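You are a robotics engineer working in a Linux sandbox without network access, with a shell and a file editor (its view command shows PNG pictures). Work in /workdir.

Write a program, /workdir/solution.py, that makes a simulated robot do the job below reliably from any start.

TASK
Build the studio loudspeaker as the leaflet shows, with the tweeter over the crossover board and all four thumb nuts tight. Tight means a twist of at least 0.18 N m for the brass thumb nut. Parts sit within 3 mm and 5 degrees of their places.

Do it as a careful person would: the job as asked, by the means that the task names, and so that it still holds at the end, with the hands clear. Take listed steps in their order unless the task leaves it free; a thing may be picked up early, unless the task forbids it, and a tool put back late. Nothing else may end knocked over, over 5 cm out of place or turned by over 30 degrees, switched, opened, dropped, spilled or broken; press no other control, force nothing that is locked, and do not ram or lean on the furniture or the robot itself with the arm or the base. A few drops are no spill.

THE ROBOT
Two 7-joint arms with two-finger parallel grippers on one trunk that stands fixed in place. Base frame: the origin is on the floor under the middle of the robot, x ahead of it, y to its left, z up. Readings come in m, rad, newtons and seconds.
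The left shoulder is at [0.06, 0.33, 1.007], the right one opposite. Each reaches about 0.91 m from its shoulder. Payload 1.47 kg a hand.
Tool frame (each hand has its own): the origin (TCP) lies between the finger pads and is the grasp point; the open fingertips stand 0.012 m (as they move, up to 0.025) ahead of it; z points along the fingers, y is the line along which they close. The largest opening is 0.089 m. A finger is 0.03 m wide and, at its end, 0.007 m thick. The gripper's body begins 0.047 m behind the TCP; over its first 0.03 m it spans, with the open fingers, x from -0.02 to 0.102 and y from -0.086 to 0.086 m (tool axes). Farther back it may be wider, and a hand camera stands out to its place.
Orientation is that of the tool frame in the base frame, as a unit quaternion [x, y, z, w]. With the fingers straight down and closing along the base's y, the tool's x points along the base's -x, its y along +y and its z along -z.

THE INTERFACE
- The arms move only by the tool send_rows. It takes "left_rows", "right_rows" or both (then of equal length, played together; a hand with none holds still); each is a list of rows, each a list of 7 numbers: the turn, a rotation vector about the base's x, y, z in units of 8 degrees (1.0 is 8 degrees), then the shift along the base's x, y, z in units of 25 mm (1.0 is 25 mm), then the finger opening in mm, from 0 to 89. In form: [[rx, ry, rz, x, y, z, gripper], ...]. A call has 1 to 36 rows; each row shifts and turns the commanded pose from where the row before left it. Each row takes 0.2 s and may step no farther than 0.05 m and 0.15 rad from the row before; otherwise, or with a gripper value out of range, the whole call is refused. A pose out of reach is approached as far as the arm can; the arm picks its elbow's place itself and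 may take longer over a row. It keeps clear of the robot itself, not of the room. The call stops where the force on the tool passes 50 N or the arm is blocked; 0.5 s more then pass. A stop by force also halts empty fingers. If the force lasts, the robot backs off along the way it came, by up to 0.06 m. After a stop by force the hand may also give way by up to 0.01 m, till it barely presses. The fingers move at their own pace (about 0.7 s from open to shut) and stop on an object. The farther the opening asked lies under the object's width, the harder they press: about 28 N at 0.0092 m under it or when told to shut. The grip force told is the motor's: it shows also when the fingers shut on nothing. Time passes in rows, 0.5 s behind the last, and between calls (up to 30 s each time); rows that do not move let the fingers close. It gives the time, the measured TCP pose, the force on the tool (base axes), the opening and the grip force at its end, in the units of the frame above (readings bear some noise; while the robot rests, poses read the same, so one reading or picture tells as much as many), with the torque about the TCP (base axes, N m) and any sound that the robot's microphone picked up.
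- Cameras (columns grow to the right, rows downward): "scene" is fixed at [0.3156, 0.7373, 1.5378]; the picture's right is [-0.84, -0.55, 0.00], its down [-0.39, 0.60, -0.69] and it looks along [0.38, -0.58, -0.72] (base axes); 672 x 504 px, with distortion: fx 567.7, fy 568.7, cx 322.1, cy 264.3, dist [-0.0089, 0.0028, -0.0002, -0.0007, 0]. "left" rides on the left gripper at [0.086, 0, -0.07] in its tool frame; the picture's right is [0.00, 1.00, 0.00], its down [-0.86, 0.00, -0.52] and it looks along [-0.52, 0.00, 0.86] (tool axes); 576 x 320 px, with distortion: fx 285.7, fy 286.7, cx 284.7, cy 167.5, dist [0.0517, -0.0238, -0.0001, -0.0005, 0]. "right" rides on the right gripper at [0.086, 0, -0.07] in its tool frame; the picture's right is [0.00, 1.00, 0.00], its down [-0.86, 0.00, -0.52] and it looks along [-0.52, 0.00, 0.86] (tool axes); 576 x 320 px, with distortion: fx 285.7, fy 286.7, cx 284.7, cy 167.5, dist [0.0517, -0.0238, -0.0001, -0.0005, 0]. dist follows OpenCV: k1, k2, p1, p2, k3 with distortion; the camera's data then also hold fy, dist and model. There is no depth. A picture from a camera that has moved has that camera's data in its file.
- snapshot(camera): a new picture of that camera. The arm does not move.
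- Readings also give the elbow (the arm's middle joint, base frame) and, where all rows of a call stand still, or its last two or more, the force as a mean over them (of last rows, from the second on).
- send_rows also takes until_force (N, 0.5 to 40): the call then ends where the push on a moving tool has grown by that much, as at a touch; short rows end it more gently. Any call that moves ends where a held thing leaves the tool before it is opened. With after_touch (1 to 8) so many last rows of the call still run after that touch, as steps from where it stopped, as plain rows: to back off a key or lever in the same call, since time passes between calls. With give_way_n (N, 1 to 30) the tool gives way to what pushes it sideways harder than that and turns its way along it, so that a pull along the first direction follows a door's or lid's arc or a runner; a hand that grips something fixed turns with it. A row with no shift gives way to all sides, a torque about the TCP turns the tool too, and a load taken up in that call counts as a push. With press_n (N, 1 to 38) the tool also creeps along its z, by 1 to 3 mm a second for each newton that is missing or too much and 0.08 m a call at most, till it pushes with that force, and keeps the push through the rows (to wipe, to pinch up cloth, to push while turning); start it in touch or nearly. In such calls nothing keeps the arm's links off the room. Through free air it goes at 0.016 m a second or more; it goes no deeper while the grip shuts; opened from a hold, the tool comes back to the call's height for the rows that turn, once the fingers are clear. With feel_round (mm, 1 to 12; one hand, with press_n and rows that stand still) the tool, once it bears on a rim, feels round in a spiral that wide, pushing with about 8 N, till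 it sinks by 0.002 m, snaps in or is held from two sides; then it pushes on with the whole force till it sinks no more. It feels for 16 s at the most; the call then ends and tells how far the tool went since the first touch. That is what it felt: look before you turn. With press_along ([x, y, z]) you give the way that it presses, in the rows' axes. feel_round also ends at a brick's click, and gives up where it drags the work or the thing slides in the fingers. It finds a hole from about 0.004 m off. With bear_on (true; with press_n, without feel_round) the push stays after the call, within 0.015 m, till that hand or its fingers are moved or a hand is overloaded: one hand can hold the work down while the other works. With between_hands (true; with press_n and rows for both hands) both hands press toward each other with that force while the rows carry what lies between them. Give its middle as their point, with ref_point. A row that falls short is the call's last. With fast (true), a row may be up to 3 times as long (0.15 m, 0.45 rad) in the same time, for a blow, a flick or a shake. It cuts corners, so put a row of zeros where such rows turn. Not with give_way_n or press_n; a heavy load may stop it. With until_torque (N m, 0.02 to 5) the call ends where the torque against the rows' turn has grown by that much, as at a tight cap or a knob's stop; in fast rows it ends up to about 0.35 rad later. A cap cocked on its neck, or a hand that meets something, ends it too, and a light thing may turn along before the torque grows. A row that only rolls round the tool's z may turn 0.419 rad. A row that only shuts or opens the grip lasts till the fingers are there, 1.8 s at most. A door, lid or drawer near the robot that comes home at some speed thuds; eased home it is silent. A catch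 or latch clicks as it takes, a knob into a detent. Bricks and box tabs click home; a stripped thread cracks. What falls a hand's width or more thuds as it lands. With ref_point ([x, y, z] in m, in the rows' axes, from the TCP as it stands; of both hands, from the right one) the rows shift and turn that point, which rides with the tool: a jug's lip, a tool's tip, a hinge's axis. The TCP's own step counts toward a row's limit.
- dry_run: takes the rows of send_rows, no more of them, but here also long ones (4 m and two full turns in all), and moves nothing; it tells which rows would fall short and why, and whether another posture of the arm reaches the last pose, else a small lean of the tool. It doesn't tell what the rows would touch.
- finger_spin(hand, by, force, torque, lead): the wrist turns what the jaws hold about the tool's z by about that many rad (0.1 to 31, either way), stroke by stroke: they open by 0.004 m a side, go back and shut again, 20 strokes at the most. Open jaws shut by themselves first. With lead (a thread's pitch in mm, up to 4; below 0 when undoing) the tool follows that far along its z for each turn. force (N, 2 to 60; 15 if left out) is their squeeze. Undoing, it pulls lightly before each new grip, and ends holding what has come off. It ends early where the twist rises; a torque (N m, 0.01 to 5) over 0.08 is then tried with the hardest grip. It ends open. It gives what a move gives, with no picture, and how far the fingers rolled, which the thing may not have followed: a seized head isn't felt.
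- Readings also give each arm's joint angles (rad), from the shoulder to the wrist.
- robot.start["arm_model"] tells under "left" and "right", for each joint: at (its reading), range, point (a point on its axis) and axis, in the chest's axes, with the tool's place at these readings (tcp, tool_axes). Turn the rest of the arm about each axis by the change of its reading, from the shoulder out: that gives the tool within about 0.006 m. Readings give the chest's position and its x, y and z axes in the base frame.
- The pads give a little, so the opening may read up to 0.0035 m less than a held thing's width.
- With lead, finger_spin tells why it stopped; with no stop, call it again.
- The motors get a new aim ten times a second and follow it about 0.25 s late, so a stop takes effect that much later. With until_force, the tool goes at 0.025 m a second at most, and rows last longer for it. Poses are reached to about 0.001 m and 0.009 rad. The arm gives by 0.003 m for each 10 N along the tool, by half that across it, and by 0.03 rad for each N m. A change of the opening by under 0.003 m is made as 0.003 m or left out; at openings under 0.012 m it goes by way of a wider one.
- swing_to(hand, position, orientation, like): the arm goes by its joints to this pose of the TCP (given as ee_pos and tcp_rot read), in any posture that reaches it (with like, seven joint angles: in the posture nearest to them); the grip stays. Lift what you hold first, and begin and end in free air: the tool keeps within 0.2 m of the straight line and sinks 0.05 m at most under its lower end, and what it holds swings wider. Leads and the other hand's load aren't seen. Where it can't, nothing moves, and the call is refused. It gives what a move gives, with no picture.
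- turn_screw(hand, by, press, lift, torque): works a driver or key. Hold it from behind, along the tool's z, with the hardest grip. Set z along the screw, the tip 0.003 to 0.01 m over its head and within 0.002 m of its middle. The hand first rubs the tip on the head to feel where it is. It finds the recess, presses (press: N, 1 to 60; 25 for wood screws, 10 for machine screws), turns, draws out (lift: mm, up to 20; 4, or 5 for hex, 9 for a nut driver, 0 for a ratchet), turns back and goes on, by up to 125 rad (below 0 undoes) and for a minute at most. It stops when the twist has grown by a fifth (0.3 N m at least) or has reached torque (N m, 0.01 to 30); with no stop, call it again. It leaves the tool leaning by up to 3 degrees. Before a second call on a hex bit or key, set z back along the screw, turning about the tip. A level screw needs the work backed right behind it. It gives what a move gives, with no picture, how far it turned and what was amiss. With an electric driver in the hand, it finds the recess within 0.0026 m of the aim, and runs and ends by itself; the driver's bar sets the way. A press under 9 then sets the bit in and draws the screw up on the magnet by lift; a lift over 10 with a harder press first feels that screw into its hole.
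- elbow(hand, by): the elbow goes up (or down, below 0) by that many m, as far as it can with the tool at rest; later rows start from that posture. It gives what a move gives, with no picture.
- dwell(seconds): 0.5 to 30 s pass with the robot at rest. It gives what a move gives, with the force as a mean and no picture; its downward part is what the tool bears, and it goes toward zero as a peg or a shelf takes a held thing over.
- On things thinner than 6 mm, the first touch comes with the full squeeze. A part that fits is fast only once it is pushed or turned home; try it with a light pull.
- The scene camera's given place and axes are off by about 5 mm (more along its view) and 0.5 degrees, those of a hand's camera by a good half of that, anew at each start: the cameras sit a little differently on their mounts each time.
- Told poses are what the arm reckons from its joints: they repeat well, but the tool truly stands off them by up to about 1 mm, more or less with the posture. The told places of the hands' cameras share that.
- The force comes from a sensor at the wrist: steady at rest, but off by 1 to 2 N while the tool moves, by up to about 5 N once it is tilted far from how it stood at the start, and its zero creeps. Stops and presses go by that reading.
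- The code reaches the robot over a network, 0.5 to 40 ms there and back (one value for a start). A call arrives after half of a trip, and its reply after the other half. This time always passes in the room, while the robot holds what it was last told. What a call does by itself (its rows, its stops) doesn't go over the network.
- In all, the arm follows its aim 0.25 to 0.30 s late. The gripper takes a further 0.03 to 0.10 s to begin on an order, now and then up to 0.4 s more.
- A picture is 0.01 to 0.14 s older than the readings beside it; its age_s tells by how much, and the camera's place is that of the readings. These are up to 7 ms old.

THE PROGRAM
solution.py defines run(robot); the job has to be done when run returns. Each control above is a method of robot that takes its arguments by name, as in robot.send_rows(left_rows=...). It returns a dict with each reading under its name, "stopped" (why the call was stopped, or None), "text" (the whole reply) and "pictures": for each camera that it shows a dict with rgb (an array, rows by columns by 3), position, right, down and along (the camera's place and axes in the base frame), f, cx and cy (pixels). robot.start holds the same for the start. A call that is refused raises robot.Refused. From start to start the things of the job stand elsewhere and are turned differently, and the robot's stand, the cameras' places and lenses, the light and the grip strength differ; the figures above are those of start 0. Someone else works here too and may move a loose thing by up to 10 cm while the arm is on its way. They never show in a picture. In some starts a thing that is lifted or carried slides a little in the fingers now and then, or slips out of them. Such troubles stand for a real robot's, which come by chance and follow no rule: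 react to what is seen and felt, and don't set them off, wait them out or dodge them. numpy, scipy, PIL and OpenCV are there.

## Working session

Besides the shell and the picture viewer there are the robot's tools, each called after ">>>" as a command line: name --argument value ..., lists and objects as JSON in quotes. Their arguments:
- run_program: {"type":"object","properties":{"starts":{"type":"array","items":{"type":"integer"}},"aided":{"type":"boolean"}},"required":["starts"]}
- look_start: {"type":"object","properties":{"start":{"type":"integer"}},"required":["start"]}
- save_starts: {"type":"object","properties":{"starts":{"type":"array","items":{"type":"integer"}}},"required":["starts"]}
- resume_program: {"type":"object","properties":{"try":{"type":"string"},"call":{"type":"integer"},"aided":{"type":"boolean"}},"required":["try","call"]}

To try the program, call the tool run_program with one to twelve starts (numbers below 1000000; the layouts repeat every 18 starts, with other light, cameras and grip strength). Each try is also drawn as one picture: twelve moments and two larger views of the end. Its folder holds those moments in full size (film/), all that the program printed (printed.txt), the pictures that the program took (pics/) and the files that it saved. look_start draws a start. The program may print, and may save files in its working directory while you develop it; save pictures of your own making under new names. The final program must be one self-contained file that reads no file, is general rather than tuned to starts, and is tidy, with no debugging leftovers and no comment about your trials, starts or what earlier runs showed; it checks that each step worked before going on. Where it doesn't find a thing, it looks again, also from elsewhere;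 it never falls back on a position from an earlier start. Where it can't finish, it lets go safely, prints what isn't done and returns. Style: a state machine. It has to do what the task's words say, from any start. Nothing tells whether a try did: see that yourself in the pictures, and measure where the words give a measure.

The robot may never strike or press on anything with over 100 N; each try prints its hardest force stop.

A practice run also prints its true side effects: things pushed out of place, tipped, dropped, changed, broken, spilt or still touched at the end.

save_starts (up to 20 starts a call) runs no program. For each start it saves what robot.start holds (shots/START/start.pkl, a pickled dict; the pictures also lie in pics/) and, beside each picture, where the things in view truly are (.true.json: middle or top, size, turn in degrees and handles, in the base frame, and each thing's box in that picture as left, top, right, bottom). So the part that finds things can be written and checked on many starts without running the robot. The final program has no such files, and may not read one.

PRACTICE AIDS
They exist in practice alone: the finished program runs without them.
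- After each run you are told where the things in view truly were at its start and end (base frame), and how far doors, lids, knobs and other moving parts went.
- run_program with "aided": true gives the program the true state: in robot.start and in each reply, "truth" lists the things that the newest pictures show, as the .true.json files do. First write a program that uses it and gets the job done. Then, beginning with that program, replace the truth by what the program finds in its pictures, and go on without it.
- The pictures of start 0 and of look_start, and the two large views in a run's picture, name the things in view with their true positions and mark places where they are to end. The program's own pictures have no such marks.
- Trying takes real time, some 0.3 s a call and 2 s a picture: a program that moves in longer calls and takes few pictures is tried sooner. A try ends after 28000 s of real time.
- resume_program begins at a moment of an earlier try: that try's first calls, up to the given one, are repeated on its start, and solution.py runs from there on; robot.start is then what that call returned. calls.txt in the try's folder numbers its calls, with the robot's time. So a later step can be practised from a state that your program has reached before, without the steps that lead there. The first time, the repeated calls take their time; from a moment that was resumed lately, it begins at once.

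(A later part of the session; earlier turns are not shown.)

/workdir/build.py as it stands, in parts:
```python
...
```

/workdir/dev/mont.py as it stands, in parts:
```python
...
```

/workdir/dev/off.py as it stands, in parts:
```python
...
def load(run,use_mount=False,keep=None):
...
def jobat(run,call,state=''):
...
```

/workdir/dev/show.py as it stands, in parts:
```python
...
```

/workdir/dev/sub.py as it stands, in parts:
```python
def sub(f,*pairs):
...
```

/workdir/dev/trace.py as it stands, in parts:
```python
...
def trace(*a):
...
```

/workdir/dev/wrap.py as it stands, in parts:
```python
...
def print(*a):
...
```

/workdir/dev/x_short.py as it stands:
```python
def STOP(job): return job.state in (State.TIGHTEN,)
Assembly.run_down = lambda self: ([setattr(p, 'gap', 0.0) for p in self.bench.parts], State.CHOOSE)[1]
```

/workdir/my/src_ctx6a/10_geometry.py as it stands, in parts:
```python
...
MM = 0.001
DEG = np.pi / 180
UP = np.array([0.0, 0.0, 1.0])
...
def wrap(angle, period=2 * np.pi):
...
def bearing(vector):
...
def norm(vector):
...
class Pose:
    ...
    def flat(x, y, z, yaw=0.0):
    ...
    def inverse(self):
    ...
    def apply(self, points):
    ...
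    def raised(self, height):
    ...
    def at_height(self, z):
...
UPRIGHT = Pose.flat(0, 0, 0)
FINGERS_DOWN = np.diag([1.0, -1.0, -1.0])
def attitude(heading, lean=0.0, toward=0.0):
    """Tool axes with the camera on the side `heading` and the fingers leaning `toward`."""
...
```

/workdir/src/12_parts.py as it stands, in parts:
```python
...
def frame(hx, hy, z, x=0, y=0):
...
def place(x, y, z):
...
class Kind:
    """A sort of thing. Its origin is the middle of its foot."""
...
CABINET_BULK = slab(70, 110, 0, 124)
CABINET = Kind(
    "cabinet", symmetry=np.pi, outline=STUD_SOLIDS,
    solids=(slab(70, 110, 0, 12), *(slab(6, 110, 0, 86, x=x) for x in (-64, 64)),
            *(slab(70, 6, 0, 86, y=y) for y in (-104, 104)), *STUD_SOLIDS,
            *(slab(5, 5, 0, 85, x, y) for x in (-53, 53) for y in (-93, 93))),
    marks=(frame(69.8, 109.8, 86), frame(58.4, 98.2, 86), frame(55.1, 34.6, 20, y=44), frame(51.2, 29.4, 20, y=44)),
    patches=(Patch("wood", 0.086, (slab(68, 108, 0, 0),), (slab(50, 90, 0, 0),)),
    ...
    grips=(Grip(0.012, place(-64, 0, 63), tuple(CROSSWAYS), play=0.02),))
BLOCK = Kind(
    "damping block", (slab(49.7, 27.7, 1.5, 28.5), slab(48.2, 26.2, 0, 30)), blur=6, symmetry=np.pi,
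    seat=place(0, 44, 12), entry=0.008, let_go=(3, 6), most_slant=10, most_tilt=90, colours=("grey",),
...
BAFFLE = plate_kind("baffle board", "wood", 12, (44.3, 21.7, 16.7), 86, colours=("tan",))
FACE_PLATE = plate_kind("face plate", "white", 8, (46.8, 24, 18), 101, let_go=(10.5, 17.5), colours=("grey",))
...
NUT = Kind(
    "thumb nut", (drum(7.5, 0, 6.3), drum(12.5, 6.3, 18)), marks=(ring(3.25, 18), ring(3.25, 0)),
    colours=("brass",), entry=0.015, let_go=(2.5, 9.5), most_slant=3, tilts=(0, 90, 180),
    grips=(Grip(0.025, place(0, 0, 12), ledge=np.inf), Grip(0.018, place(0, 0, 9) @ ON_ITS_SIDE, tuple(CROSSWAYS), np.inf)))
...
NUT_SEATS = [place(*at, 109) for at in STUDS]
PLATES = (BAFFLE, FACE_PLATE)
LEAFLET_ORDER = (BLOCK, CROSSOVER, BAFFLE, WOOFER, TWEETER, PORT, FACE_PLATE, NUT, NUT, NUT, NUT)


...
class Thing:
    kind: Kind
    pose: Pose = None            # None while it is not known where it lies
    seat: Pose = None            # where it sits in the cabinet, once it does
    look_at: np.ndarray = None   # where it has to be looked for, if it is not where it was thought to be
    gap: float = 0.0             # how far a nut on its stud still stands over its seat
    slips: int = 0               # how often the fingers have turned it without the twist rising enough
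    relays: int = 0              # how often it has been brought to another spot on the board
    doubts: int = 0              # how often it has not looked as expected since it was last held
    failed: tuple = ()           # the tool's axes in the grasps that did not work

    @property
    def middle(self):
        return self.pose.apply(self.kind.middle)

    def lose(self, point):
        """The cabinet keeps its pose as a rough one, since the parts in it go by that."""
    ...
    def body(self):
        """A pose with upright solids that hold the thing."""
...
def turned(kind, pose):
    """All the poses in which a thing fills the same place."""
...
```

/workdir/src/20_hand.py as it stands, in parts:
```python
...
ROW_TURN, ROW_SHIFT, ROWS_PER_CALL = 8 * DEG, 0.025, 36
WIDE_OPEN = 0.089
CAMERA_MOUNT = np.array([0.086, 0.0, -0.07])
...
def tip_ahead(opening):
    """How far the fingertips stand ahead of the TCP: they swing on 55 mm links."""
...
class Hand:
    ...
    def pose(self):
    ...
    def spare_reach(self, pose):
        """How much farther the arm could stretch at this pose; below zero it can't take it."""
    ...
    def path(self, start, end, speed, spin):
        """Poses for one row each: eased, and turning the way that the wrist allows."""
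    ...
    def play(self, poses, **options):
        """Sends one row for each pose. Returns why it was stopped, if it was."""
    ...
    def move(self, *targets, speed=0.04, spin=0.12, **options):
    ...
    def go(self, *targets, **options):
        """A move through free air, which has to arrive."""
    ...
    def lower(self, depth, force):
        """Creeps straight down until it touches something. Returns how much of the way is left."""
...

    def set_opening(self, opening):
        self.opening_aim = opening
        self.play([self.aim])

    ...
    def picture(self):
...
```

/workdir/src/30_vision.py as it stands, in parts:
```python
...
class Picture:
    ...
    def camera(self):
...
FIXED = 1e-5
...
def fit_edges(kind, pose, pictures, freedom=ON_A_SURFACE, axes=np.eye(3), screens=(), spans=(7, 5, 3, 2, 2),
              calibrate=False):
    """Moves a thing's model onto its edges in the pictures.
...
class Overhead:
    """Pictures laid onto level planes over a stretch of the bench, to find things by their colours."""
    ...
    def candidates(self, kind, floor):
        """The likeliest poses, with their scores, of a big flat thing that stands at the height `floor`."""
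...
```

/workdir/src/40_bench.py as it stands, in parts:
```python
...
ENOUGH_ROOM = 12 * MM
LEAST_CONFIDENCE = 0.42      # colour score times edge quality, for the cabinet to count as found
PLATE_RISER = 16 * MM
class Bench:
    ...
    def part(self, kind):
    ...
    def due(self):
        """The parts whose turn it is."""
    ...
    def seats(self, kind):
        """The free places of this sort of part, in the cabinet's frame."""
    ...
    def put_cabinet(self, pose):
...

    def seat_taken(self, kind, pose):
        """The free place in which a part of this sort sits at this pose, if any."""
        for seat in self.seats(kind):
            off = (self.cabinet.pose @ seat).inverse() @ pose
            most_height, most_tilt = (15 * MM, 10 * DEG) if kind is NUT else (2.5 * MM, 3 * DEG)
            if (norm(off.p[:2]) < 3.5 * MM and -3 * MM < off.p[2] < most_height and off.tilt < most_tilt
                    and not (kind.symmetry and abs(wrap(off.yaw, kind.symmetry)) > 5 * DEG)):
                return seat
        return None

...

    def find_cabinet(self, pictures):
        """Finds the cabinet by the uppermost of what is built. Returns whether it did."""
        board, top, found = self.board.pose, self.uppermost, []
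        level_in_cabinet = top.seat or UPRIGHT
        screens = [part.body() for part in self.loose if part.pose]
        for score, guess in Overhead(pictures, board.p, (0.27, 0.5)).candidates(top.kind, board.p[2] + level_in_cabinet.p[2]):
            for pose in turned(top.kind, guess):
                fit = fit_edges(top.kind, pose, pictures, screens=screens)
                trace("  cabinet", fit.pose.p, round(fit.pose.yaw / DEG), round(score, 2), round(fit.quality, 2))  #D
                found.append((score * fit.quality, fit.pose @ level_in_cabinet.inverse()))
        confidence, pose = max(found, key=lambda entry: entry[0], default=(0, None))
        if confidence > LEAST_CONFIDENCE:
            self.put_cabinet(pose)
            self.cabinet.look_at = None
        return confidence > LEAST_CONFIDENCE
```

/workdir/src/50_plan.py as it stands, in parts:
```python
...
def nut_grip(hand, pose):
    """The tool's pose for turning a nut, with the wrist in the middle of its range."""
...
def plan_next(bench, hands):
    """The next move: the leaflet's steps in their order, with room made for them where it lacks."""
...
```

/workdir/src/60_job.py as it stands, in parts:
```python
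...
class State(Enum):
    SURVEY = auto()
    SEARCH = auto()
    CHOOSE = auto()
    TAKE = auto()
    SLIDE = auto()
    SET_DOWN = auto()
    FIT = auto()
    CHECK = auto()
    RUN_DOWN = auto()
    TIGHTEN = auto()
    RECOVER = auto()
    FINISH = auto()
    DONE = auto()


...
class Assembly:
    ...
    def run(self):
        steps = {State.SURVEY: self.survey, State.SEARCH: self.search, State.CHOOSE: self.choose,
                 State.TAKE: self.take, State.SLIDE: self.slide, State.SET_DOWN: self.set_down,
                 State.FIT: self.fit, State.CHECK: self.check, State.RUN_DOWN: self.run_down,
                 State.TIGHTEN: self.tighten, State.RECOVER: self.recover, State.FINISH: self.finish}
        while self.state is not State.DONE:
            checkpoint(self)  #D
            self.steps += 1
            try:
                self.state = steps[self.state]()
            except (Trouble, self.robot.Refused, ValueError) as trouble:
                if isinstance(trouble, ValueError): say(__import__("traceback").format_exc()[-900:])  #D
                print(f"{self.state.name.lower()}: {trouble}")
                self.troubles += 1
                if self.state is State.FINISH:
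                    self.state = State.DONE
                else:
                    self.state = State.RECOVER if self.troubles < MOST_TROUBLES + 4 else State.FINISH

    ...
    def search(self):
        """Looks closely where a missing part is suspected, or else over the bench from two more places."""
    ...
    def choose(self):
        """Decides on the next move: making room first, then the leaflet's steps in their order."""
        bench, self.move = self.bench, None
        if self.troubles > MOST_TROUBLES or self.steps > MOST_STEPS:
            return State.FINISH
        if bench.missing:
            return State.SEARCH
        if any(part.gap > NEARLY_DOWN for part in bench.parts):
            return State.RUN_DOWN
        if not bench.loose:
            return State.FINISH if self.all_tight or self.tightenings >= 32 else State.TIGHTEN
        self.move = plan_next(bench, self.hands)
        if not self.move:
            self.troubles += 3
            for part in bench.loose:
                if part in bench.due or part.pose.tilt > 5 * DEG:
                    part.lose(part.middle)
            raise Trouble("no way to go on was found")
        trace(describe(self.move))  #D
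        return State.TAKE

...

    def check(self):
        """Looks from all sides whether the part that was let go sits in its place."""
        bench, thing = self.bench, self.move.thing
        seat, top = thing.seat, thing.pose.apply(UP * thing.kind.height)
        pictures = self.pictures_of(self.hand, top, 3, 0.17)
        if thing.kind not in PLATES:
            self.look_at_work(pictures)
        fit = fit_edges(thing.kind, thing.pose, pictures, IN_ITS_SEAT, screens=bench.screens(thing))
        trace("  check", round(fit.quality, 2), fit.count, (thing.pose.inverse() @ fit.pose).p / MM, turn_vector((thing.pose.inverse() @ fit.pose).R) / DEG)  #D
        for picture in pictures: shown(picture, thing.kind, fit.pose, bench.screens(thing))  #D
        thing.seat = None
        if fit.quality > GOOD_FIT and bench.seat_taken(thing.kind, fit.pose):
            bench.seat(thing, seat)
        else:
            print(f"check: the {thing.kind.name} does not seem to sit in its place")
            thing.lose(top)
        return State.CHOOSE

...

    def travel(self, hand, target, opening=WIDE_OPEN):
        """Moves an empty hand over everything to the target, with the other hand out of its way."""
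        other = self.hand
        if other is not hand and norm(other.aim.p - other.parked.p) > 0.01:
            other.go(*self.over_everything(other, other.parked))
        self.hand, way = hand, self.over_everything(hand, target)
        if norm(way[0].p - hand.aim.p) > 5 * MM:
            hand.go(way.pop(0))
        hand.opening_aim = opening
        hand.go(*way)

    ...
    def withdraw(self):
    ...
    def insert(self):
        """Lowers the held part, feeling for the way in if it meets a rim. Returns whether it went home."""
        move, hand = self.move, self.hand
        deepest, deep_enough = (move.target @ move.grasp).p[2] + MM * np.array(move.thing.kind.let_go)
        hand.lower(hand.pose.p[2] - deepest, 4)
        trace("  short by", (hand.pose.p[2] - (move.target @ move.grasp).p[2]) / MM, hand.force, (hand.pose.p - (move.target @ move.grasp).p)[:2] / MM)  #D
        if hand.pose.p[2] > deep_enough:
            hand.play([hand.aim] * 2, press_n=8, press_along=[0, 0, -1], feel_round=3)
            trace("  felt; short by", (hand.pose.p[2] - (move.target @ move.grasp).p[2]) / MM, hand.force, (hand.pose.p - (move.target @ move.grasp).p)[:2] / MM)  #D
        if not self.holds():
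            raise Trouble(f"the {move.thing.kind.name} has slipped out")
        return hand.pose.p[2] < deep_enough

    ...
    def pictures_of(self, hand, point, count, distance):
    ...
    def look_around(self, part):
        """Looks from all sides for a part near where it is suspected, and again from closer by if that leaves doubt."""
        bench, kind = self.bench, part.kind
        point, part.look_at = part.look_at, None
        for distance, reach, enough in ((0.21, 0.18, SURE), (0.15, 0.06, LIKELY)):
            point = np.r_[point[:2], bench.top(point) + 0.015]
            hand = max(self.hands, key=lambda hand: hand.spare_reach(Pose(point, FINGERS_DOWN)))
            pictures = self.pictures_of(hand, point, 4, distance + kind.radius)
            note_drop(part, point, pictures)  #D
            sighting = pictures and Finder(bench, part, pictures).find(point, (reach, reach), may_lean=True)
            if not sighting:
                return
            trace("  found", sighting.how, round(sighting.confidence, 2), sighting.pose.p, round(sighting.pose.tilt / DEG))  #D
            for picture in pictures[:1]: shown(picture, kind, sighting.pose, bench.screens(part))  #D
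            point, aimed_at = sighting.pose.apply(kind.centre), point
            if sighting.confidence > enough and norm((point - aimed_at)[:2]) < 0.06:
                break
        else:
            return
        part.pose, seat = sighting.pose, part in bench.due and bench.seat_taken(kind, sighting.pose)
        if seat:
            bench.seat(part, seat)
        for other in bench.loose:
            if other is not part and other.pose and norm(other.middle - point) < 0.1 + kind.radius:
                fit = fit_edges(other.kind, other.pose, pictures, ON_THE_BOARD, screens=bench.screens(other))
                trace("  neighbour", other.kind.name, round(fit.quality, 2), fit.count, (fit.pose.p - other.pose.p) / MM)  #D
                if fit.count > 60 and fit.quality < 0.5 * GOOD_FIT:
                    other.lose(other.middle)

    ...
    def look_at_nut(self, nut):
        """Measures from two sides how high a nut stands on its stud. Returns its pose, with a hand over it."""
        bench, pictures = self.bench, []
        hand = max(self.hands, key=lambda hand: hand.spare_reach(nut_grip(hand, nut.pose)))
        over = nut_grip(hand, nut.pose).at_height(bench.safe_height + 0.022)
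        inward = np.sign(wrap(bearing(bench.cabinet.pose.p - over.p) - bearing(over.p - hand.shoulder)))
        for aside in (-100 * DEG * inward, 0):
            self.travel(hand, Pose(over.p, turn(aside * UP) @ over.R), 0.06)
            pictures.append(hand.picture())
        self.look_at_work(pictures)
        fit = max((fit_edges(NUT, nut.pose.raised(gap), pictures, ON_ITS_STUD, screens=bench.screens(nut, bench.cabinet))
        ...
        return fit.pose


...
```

```bash
cd /workdir && grep -h "  check" runs/025_start36/trace.txt | cut -c1-110; for r in runs/02[0-5]*; do awk '/FIT face plate/{f=1} f&&/short by/{print FILENAME, $0} /FIT thumb/{f=0}' $r/trace.txt; done | cut -c6-100; python3 - <<'E'
import pickle
L=pickle.load(open('runs/025_start36/log.pkl','rb'))
for e in L:
    if e['tag'] in (238,241,273,282):
        print(e['tag'],[(t['name'][:8],t['centre'],t['tilt']) for t in e['truth'] if t['name'][:4] in ('twee','bass','baff','loud','woof') and 'kit' not in t['name']])
E
python3 dev/show.py 025_start36 2 1.4 276 278 280 282
```

```text
[62]   check 0.8 428 [ 0.61  1.16 -0.22] [ 0.07  0.04 -0.17]   ERR [-0.5  1.3 -2.6] t0   ERR [-0.5  1.3 -2.6] 
[103]   check 0.93 490 [ 0.17  0.34 -0.18] [ 0.08 -0.01 -0.66]   ERR [ 0.3  1.6 -2.6] t0   ERR [ 0.3  1.6 -2.6
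[132]   check 0.88 1355 [-0.14 -0.13 -0.05] [0.24 0.23 0.09]   ERR [-0.   2.  -2.2] t0   ERR [-0.   2.  -2.2] 
[169]   check 0.99 400 [-0.1  -0.52 -0.35] [0.29 0.16 0.  ]   ERR [-0.3  1.4 -2.7] t0   ERR [-0.3  1.4 -2.7] t
[196]   check 1 193 [ 0.5203  0.3479 -0.3019] [ 0.25 -0.15  0.  ]   ERR [ 0.6 -0.   1.4] t0   ERR [ 0.6 -0.   
[234]   check 0.84 395 [ 0.8792  0.9817 -0.5086] [0.25 0.14 0.  ]   ERR [ 1.1 -0.   1.1] t0   ERR [ 1.1 -0.   
[273]   check 0.96 1266 [-0.27  0.16  7.64] [-4.46  1.3  -0.37]   ERR [1.2 0.3 1.6] t5   ERR [1.2 0.3 1.6] t5 
020_start10/trace.txt [337]   short by 0.214 [ 0.1 -0.3  0. ] [0.1  0.26]
020_start17/trace.txt [340]   short by 1.341 [ 0.3 -0.1  0.6] [ 0.3773 -0.549 ]
020_start2/trace.txt [297]   short by -0.6155 [-0.4  0.   0.2] [0.03 0.32]
020_start3/trace.txt [269]   short by 9.845 [ 0.  -0.3  0.1] [-0.5716  0.1103]
020_start3/trace.txt [270]   felt; short by -1.255 [-0.2  0.5  1.6] [1.03 2.51]
020_start4/trace.txt [281]   short by 7.941 [-0.2  0.  -1.7] [-0.27  0.12]
020_start4/trace.txt [282]   felt; short by -2.059 [-7.5 -3.6  7.6] [ 0.3311 -0.279 ]
020_start5/trace.txt [289]   short by -1.765 [ 0.8 -0.9  0.8] [0.04 0.18]
020_start6/trace.txt [300]   short by -1.328 [0.3 0.2 0.2] [ 0.14 -0.06]
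020_start8/trace.txt [316]   short by 1.648 [0.9 0.1 0.6] [0.4649 0.0139]
020_start9/trace.txt [280]   short by 0.09323 [-0.2 -0.3  0.5] [0.4892 0.0386]
023_start21/trace.txt [353]   short by 13.33 [0.3 0.3 0.5] [ 0.3715 -0.11  ]
023_start24/trace.txt [297]   short by 13.14 [ 0.9 -0.3  0.7] [-0.06  0.15]
023_start26/trace.txt [334]   short by 14.88 [0.  0.2 0.3] [-0.14  0.24]
025_start36/trace.txt [263]   short by 16.22 [ 1.  -0.1  0.1] [ 0.1  -0.13]
025_start44/trace.txt [327]   short by 15.01 [ 0.7 -0.1  1.1] [0.22 0.38]
238 [('baffle b', [0.621, 0.072, 0.844], 0), ('woofer', [0.621, 0.11, 0.842], 0), ('tweeter', [0.645, 0.017, 0.847], 0), ('bass por', [0.589, 0.017, 0.836], 0), ('loudspea', [0.735, -0.155, 0.772], 0), ('loudspea', [0.621, 0.073, 0.814], 0), ('loudspea', [0.991, 0.069, 0.873], 0)]
241 [('baffle b', [0.621, 0.072, 0.844], 0), ('woofer', [0.621, 0.11, 0.842], 0), ('tweeter', [0.645, 0.017, 0.847], 0), ('bass por', [0.589, 0.017, 0.836], 0), ('loudspea', [0.735, -0.155, 0.772], 0), ('loudspea', [0.621, 0.073, 0.814], 0), ('loudspea', [0.991, 0.069, 0.873], 0)]
273 [('baffle b', [0.621, 0.072, 0.844], 0), ('woofer', [0.621, 0.11, 0.842], 0), ('tweeter', [0.645, 0.017, 0.847], 0), ('bass por', [0.589, 0.017, 0.836], 0), ('loudspea', [0.62, 0.073, 0.864], 5), ('loudspea', [0.621, 0.073, 0.814], 0), ('loudspea', [0.991, 0.069, 0.873], 0)]
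282 [('baffle b', [0.621, 0.072, 0.844], 0), ('woofer', [0.621, 0.11, 0.842], 0), ('tweeter', [0.645, 0.017, 0.847], 0), ('bass por', [0.589, 0.017, 0.836], 0), ('loudspea', [0.62, 0.073, 0.864], 5), ('loudspea', [0.621, 0.073, 0.814], 0)]
4
```

View /workdir/my/a.png

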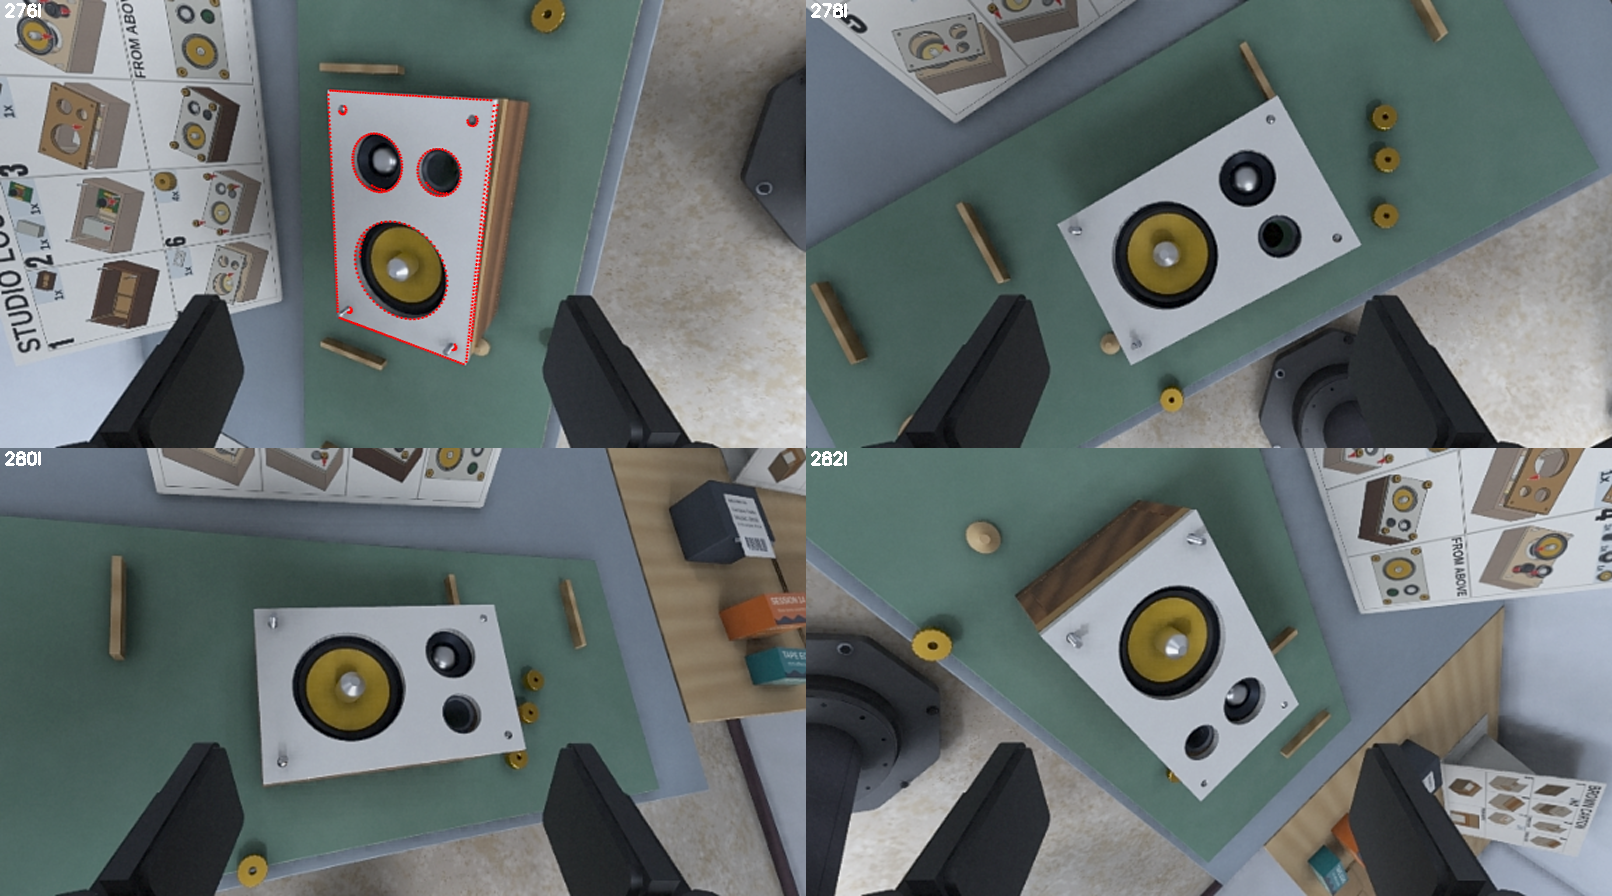

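```bash
cd /workdir && cat > my/e.py <<'E'
def EXPERIMENT(job):
    b=job.bench; plate=b.part(FACE_PLATE)
    spots=plate.pose.apply([(x*MM,y*MM,plate.kind.height) for x,y in ((0,98),(0,-95),(58,-15),(-58,-15))])
    spot=spots[spots[:,2].argmax()]
    hand=max(job.hands,key=lambda h:h.spare_reach(Pose(spot,FINGERS_DOWN)))
    tool=Pose(spot+UP*tip_ahead(0.014),attitude(bearing(spot-hand.shoulder)))
    job.travel(hand,tool.at_height(b.safe_height+0.03),0.014)
    hand.go(tool.raised(0.006),speed=0.015)
    print('left',hand.lower(0.02,3),hand.pose.p-tool.p,hand.force)
    hand.play([hand.aim]*2,press_n=8,press_along=[0,0,-1],feel_round=3)
    say(hand.pose.p-tool.p,hand.force)
    job.withdraw(); p=job.pictures_of(hand,plate.pose.p,1,.2)
    say([(t['centre'],t['tilt']) for t in p[-1].entry['truth'] if 'face' in t['name'] or 'cabinet' in t['name']])
E
S=CHOOSE python3 build.py dev my/e.py --resume 025_start36 282
```

```text
(282, 'CHOOSE')
```

>>> resume_program --try "025_start36" --call 282 --aided true

```text
start 36: the program ran to its end; ended at 570 s after 11 calls; force stops 0; side effects: none; picture: runs/026_start36/film.png
truly, at the start (base frame, m): crossover board middle [0.584, 0.353, 0.769], turned 79.0 degrees; damping block middle [0.535, -0.014, 0.767], turned 3.0 degrees; baffle board middle [0.735, 0.395, 0.774], turned -90.0 degrees; woofer middle [0.565, 0.46, 0.784], turned -90.0 degrees; tweeter middle [0.522, -0.198, 0.769], turned 51.0 degrees; bass port tube middle [0.501, 0.1, 0.78], turned -31.0 degrees; loudspeaker face plate middle [0.735, -0.155, 0.772], turned -90.0 degrees; brass thumb nut middle [0.639, -0.154, 0.761], turned 0.0 degrees; brass thumb nut middle [0.598, -0.135, 0.761], turned -88.0 degrees;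 brass thumb nut middle [0.481, 0.194, 0.761], turned 178.0 degrees; brass thumb nut middle [0.546, -0.105, 0.761], turned 139.0 degrees; loudspeaker kit board middle [0.655, 0.12, 0.754], turned -90.0 degrees
truly, at the end (base frame, m): crossover board middle [0.622, 0.021, 0.781], turned -90.0 degrees; baffle board middle [0.621, 0.073, 0.844], turned -90.0 degrees; woofer middle [0.621, 0.11, 0.842], turned -119.0 degrees; tweeter middle [0.644, 0.017, 0.847], turned 68.0 degrees; bass port tube middle [0.589, 0.017, 0.836], turned -153.0 degrees; loudspeaker face plate middle [0.621, 0.074, 0.857], turned -90.0 degrees; brass thumb nut middle [0.639, -0.154, 0.761], turned 0.0 degrees; brass thumb nut middle [0.598, -0.135, 0.761], turned -88.0 degrees; brass thumb nut middle [0.481, 0.194, 0.761], turned 178.0 degrees; brass thumb nut middle [0.546, -0.105, 0.761], turned 139.0 degrees; loudspeaker cabinet middle [0.621, 0.073, 0.814], turned -90.0 degrees; loudspeaker kit board middle [0.655, 0.12, 0.754], turned -90.0 degrees; loudspeaker leaflet middle [0.991, 0.069, 0.873], turned -85.0 degrees; blue patch lead middle [0.805, 0.739, 0.743]
[286] left
[-0.0006  0.0033 -0.0118] [-2.4 -1.8  6.4]
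[([0.621, 0.074, 0.857], 0), ([0.621, 0.073, 0.814], 0)]
calls 293 pics 1 cpu 0
```

```bash
cd /workdir && cat > my/t30.py <<'E'
exec(open('/workdir/dev/off.py').read())
import re
BAY=Kind('bay',CABINET.solids,outline=(),marks=CABINET.marks[2:],symmetry=np.pi)
for run in sys.argv[1:]:
    n=int(re.search(r'start(\d+)',run).group(1))
    St=pickle.load(open(f'runs/{run}/states.pkl','rb')); k=min(k for k in St if k[1]=='CHOOSE'); job=jobat(run,*k); b=job.bench
    H,P=load(run,True,lambda L:L[:14])
    for h,g in zip(H.values(),job.hands): h.mount_error=g.mount_error
    c=Pose.flat(*b.cabinet.pose.p,wrap(b.cabinet.pose.yaw,np.pi))
    near=sorted(P,key=lambda p:norm((p.camera.p-c.p)[:2]))
    o=[]
    for pics in (near[:1],near[:2],near[:3],P):
        f=[fit_edges(BAY,pose,pics,[.5*MM,.5*MM,FIXED,FIXED,FIXED,FIXED],spans=(3,2,2)) for pose in turned(BAY,c)]
        o.append(' '.join(f'{x.quality:.2f}/{x.count}' for x in f))
    print(run,' | '.join(o),f'{fit_edges(CABINET,c,near[:3]).quality:.2f}',flush=True)
E
export OMP_NUM_THREADS=1; timeout 500 python3 my/t30.py $(cd runs; ls -d 020_* 023_* 024_* 025_*)
```

```text
020_start10 0.97/214 0.18/214 | 0.97/214 0.18/214 | 0.88/418 0.23/428 | 0.75/732 0.23/740 0.72
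020_start17 0.86/214 0.28/214 | 0.72/428 0.20/421 | 0.72/428 0.20/421 | 0.73/735 0.21/739 0.67
020_start2 0.85/214 0.16/214 | 0.90/428 0.24/428 | 0.90/428 0.24/428 | 0.78/758 0.26/725 0.80
020_start3 0.93/214 0.40/214 | 0.77/428 0.32/428 | 0.77/428 0.32/428 | 0.75/681 0.34/760 0.77
020_start4 0.90/214 0.38/214 | 0.64/428 0.20/428 | 0.64/428 0.20/428 | 0.59/676 0.25/760 0.68
020_start5 0.93/212 0.37/214 | 0.67/426 0.21/428 | 0.67/426 0.21/428 | 0.67/675 0.23/760 0.74
020_start6 0.87/214 0.22/214 | 0.78/428 0.16/428 | 0.78/428 0.16/428 | 0.63/676 0.21/760 0.58
020_start7 0.82/214 0.20/214 | 0.67/428 0.21/420 | 0.67/428 0.21/420 | 0.67/779 0.24/736 0.82
020_start8 0.91/214 0.26/214 | 0.69/428 0.29/420 | 0.69/428 0.29/420 | 0.75/737 0.28/759 0.68
020_start9 0.90/214 0.20/214 | 0.80/428 0.15/428 | 0.80/428 0.15/428 | 0.68/756 0.19/676 0.66
023_start21 0.94/214 0.27/214 | 0.75/428 0.19/428 | 0.75/428 0.19/428 | 0.70/676 0.27/760 0.78
023_start24 0.73/214 0.21/214 | 0.73/428 0.23/428 | 0.73/428 0.23/428 | 0.69/676 0.31/760 0.74
023_start26 0.88/214 0.14/214 | 0.71/428 0.16/420 | 0.71/428 0.16/420 | 0.64/734 0.24/736 0.67
024_start0 0.79/214 0.16/214 | 0.80/421 0.20/428 | 0.80/421 0.20/428 | 0.70/746 0.23/711 0.72
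024_start11 0.90/214 0.24/214 | 0.70/428 0.22/428 | 0.70/428 0.22/428 | 0.68/670 0.23/760 0.79
024_start13 0.76/214 0.24/214 | 0.78/421 0.26/428 | 0.78/421 0.26/428 | 0.64/746 0.24/713 0.75
024_start4 0.97/214 0.38/214 | 0.86/428 0.19/428 | 0.86/428 0.19/428 | 0.72/674 0.24/760 0.74
024_start5 0.92/212 0.30/214 | 0.74/428 0.17/426 | 0.74/428 0.17/426 | 0.62/671 0.21/760 0.69
024_start9 0.83/214 0.20/214 | 0.78/428 0.18/428 | 0.78/428 0.18/428 | 0.70/755 0.16/670 0.67
025_start36 0.90/214 0.20/214 | 0.88/421 0.24/428 | 0.88/421 0.24/428 | 0.69/746 0.20/710 0.75
025_start42 0.92/214 0.40/214 | 0.69/428 0.41/428 | 0.69/428 0.41/428 | 0.57/668 0.39/758 0.62
025_start44 0.83/214 0.15/214 | 0.64/428 0.19/421 | 0.64/428 0.19/421 | 0.65/736 0.23/738 0.61
```

```bash
cd /workdir && python3 - <<'E'
import sys,re; sys.path.insert(0,'dev')
from sub import sub
s=open('src/40_bench.py').read()
s=s[:s.index('    def find_cabinet(')]+'''    def find_cabinet(self, pictures):
        """Finds the cabinet by the uppermost of what is built. Returns whether it did."""
        board, top, screens = self.board.pose, self.uppermost, [part.body() for part in self.loose if part.pose]
        seat = top.seat or UPRIGHT
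        for score, guess in Overhead(pictures, board.p, (0.27, 0.5)).candidates(top.kind, board.p[2] + seat.p[2]):
            near = sorted(pictures, key=lambda picture: norm((picture.camera.p - guess.p)[:2]))[:3]
            fit = fit_edges(top.kind, guess, near, screens=screens)
            trace("  cabinet", fit.pose.p, round(fit.pose.yaw / DEG), round(score, 2), round(fit.quality, 2))  #D
            if score * fit.quality > LEAST_CONFIDENCE:
                ways = turned(top.kind, fit.pose @ seat.inverse())
                if self.cabinet.pose:
                    self.put_cabinet(min(ways, key=lambda pose: abs(wrap(pose.yaw - self.cabinet.pose.yaw))))
                else:
                    self.put_cabinet(max(ways, key=lambda pose: fit_edges(
                        BLOCK_BAY, pose, near[:1], [0.5 * MM] * 2 + [FIXED] * 4, spans=(3, 2, 2)).quality))
                self.cabinet.look_at = None
                return True
        return False
'''
open('src/40_bench.py','w').write(s)
sub('src/40_bench.py','LEAST_CONFIDENCE = 0.42','LEAST_CONFIDENCE = 0.34',
'''    def seat_taken(self, kind, pose):
        """The free place in which a part of this sort sits at this pose, if any."""
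        for seat in self.seats(kind):
            off = (self.cabinet.pose @ seat).inverse() @ pose
            most_height, most_tilt = (15 * MM, 10 * DEG) if kind is NUT else (2.5 * MM, 3 * DEG)
''','''    def seat_taken(self, kind, pose, loosely=False):
        """The free place in which a part of this sort sits at this pose, or in which it hangs loosely, if any."""
        most_height, most_tilt = (17 * MM, 12 * DEG) if loosely or kind is NUT else (2.5 * MM, (1.2 if kind in PLATES else 3) * DEG)
        for seat in self.seats(kind):
            off = (self.cabinet.pose @ seat).inverse() @ pose
''')
sub('src/12_parts.py',
'''CABINET = Kind(
''','''BAY_EDGES = (frame(55.1, 34.6, 20, y=44), frame(51.2, 29.4, 20, y=44))
CABINET = Kind(
''',
'''frame(58.4, 98.2, 86), frame(55.1, 34.6, 20, y=44), frame(51.2, 29.4, 20, y=44)),''','''frame(58.4, 98.2, 86), *BAY_EDGES),''',
'''BLOCK = Kind(
''','''BLOCK_BAY = replace(CABINET, marks=BAY_EDGES, outline=())      # tells which way round the cabinet stands
BLOCK = Kind(
''',
'''PLATES = (BAFFLE, FACE_PLATE)
''','''PLATES = (BAFFLE, FACE_PLATE)
PRESS_SPOTS = MM * np.array([(0, 98, 0), (0, -95, 0), (52, -15, 0), (-52, -15, 0)])       # clear of the plates' holes
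''',
'''    doubts: int = 0 ''','''    presses: int = 0             # how often a plate has been pressed down its studs
    doubts: int = 0 ''')
sub('src/60_job.py',
'''    CHECK = auto()
''','''    PRESS = auto()
    CHECK = auto()
''',
'''State.FIT: self.fit, State.CHECK: self.check, State.RUN_DOWN: self.run_down,
                 State.TIGHTEN: self.tighten, State.RECOVER''','''State.FIT: self.fit, State.PRESS: self.press, State.CHECK: self.check,
                 State.RUN_DOWN: self.run_down, State.TIGHTEN: self.tighten,
                 State.RECOVER''',
'''        self.move = plan_next(bench, self.hands)
''','''        part = bench.due[0]
        if part.kind in PLATES and part.presses < 3 and bench.seat_taken(part.kind, part.pose, loosely=True):
            return State.PRESS
        self.move = plan_next(bench, self.hands)
''',
'''    def check(self):
        """Looks from all sides whether the part that was let go sits in its place."""
        bench, thing = self.bench, self.move.thing
''','''    def press(self):
        """A plate hangs on its studs: the fingertips press lightly on its high side and ease it round."""
        bench, plate = self.bench, self.bench.due[0]
        plate.presses += 1
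        spot = max(plate.pose.apply(PRESS_SPOTS + UP * plate.kind.height), key=lambda point: point[2])
        hand = self.nearer_hand(spot)
        tool = Pose(spot + UP * tip_ahead(NEARLY_SHUT), attitude(bearing(spot - hand.shoulder)))
        self.travel(hand, tool.at_height(bench.safe_height + 0.035), NEARLY_SHUT)
        hand.go(tool.raised(0.006), speed=0.015)
        hand.lower(0.02, 3)
        hand.feel_down()
        self.withdraw()
        bench.seat(plate, plate.kind.seat)
        return State.CHECK

    def check(self):
        """Looks from all sides whether the newest part sits in its place."""
        bench, thing = self.bench, [part for part in self.bench.parts if part.seat][-1]
''',
'''            hand.play([hand.aim] * 2, press_n=8, press_along=[0, 0, -1], feel_round=3)
''','''            hand.feel_down()
''',
'''            hand = max(self.hands, key=lambda hand: hand.spare_reach(Pose(point, FINGERS_DOWN)))
            pictures = self.pictures_of(hand, point, 4, distance + kind.radius)
''','''            pictures = self.pictures_of(self.nearer_hand(point), point, 4, distance + kind.radius)
''',
'''        hand = max(self.hands, key=lambda hand: hand.spare_reach(nut_grip(hand, nut.pose)))
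''','''        hand = self.nearer_hand(nut.middle)
''',
'''    def travel(self, hand, target, opening=WIDE_OPEN):
''','''    def nearer_hand(self, point):
        return max(self.hands, key=lambda hand: hand.spare_reach(Pose(point, attitude(bearing(point - hand.shoulder)))))

    def travel(self, hand, target, opening=WIDE_OPEN):
''')
sub('src/20_hand.py','WIDE_OPEN = 0.089','WIDE_OPEN, NEARLY_SHUT = 0.089, 0.014',
'''    def set_opening(self''','''    def feel_down(self):
        """Presses down lightly, in a small spiral, until the tool sinks."""
        self.play([self.aim] * 2, press_n=8, press_along=[0, 0, -1], feel_round=3)

    def set_opening(self''')
E
grep -h "  check" runs/02[0-5]*/trace.txt | awk '{print}' | sed -E 's/ERR.*//' | python3 -c "
import sys,re,numpy as np
R=[]
for l in sys.stdin:
    m=re.findall(r'-?\d+\.?\d*(?:e-?\d+)?',l.split('check')[1]); 
    if len(m)>=8: R.append(list(map(float,m[:8])))
R=np.array(R); big=R[:,1]>900
for nm,S in (('plates',R[big]),('other',R[~big])):
    print(nm,len(S),'q',np.sort(S[:,0])[:5],'xy',np.sort(np.hypot(S[:,2],S[:,3]))[-5:].round(1),'z',np.sort(S[:,4])[[0,1,2,-3,-2,-1]],'tilt',np.sort(np.hypot(S[:,5],S[:,6]))[-5:].round(1),'yaw',np.sort(abs(S[:,7]))[-3:])
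"
```

```text
plates 10 q [0.85 0.85 0.88 0.91 0.92] xy [0.6 0.6 0.7 0.8 1.2] z [-0.14   -0.05   -0.0159  0.47    0.7     7.64  ] tilt [0.2 0.2 0.3 0.3 4.6] yaw [0.28 0.37 0.59]
other 90 q [0.51 0.59 0.68 0.7  0.71] xy [2.2 2.4 2.9 3.1 3.8] z [-3.55   -2.75   -2.62    0.5537  0.5699  0.63  ] tilt [2.1 2.1 3.1 3.1 4.9] yaw [0.66 0.71 2.41]
```

```bash
cd /workdir && cat > my/t31.py <<'E'
import sys,re,glob,numpy as np
R={}
for f in sorted(x for a in sys.argv[1:] for x in glob.glob(f'runs/{a}/trace.txt')):
    for l in open(f):
        if '] FIT ' in l: name=l.split('FIT ')[1].split(' (')[0]
        if '  check' in l:
            m=list(map(float,re.findall(r'-?\d+\.?\d*(?:e-?\d+)?',l.split('check')[1].split('ERR')[0])))
            R.setdefault(name,[]).append(m[:8])
            if m[0]<.65 or np.hypot(m[2],m[3])>2 or abs(m[4])>1.7 or np.hypot(m[5],m[6])>2: print(f[5:-10],name,l[:110].strip())
for k,S in R.items():
    S=np.array(S); print(k,len(S),'q',S[:,0].min(),'xy',np.hypot(S[:,2],S[:,3]).max().round(1),'z',S[:,4].min().round(1),S[:,4].max().round(1),'tilt',np.hypot(S[:,5],S[:,6]).max().round(1))
E
python3 my/t31.py '02[0-5]*'
```

```text
020_start10 damping block [170]   check 0.81 208 [ 0.38 -0.56 -2.47] [0.81 1.93 0.71]   ERR [ 0.   0.1 -1.6] t0   ERR [ 0.   0.1 -1.6] t
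020_start17 damping block [140]   check 0.72 249 [-1.6  -0.52 -3.55] [2.03 0.49 0.03]   ERR [ 0.1 -0.2 -4.6] t0   ERR [ 0.1 -0.2 -4.6] t
020_start2 damping block [62]   check 0.75 235 [ 0.09 -0.76 -2.62] [1.63 2.66 0.17]   ERR [ 0.4  0.7 -1.1] t0   ERR [ 0.4  0.7 -1.1] t0
020_start3 damping block [62]   check 0.86 228 [-0.84 -0.13 -2.48] [ 2.84  1.23 -0.08]   ERR [ 0.4  0.4 -3.3] t0   ERR [ 0.4  0.4 -3.3]
020_start4 damping block [61]   check 0.77 213 [ 1.16 -0.74 -2.1 ] [ 1.29  1.26 -0.39]   ERR [ 0.3 -0.4 -2. ] t0   ERR [ 0.3 -0.4 -2. ]
020_start4 bass port tube [259]   check 0.51 246 [ 2.36  1.65 -1.17] [ 0.42 -1.92 -0.  ]   ERR [ 1.3 -1.   1.1] t0   ERR [ 1.3 -1.   1.1
020_start4 face plate [290]   check 0.7 691 [ 0.19 -3.12 -1.32] [0.01 0.14 2.41]   ERR [ 0.5 -1.8  1.6] t0   ERR [ 0.5 -1.8  1.6] t0
020_start5 damping block [113]   check 0.8 227 [ 0.31 -1.45 -2.75] [0.23 1.4  0.17]   ERR [-0.5  0.5 -1.9] t0   ERR [-0.5  0.5 -1.9] t0
020_start6 damping block [108]   check 0.77 206 [ 1.16 -0.98 -2.56] [ 1.58  0.49 -0.14]   ERR [0.5 0.9 0.3] t0   ERR [0.5 0.9 0.3] t0
020_start6 bass port tube [272]   check 0.74 246 [ 0.7  -1.86 -0.71] [-1.89 -0.7  -0.  ]   ERR [-0.3  0.3 -1.1] t0   ERR [-0.3  0.3 -1.1
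020_start8 damping block [109]   check 0.85 235 [-1.76 -1.31 -2.53] [0.34 1.73 0.12]   ERR [ 0.2  0.  -2.7] t0   ERR [ 0.2  0.  -2.7] t
020_start8 bass port tube [297]   check 0.77 250 [ 1.89 -1.55 -0.17] [-1.39 -1.48 -0.  ]   ERR [ 0.7 -1.3 -1.2] t0   ERR [ 0.7 -1.3 -1.2
020_start9 damping block [70]   check 0.71 277 [ 1.05 -3.69 -1.67] [-4.46  1.96 -0.02]   ERR [ 0.3  0.8 -3. ] t0   ERR [ 0.3  0.8 -3. ]
024_start0 damping block [61]   check 0.86 431 [ 1.41 -1.53 -0.37] [-0.13 -0.1   0.03]   ERR [-0.5 -0.5 -1.5] t0   ERR [-0.5 -0.5 -1.5]
024_start9 damping block [63]   check 0.59 335 [-0.419   0.93    0.5699] [-0.16  0.15 -0.18]   ERR [-0.8  1.2 -0.3] t0   ERR [-0.8  1.2
025_start36 face plate [273]   check 0.96 1266 [-0.27  0.16  7.64] [-4.46  1.3  -0.37]   ERR [1.2 0.3 1.6] t5   ERR [1.2 0.3 1.6] t5
damping block 16 q 0.59 xy 3.8 z -3.6 0.6 tilt 4.9
crossover board 14 q 0.68 xy 1.2 z -1.2 0.5 tilt 0.9
baffle board 14 q 0.85 xy 1.0 z -0.5 0.7 tilt 0.3
woofer 14 q 0.81 xy 1.3 z -0.7 0.1 tilt 0.5
tweeter 14 q 0.87 xy 1.6 z -0.7 0.2 tilt 1.0
bass port tube 14 q 0.51 xy 2.9 z -1.2 0.6 tilt 2.0
face plate 14 q 0.7 xy 3.1 z -1.3 7.6 tilt 4.6
```

```bash
cd /workdir && python3 build.py dev dev/x_short.py; cp -r src my/src_ctx7a
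```

```text
(no output)
```

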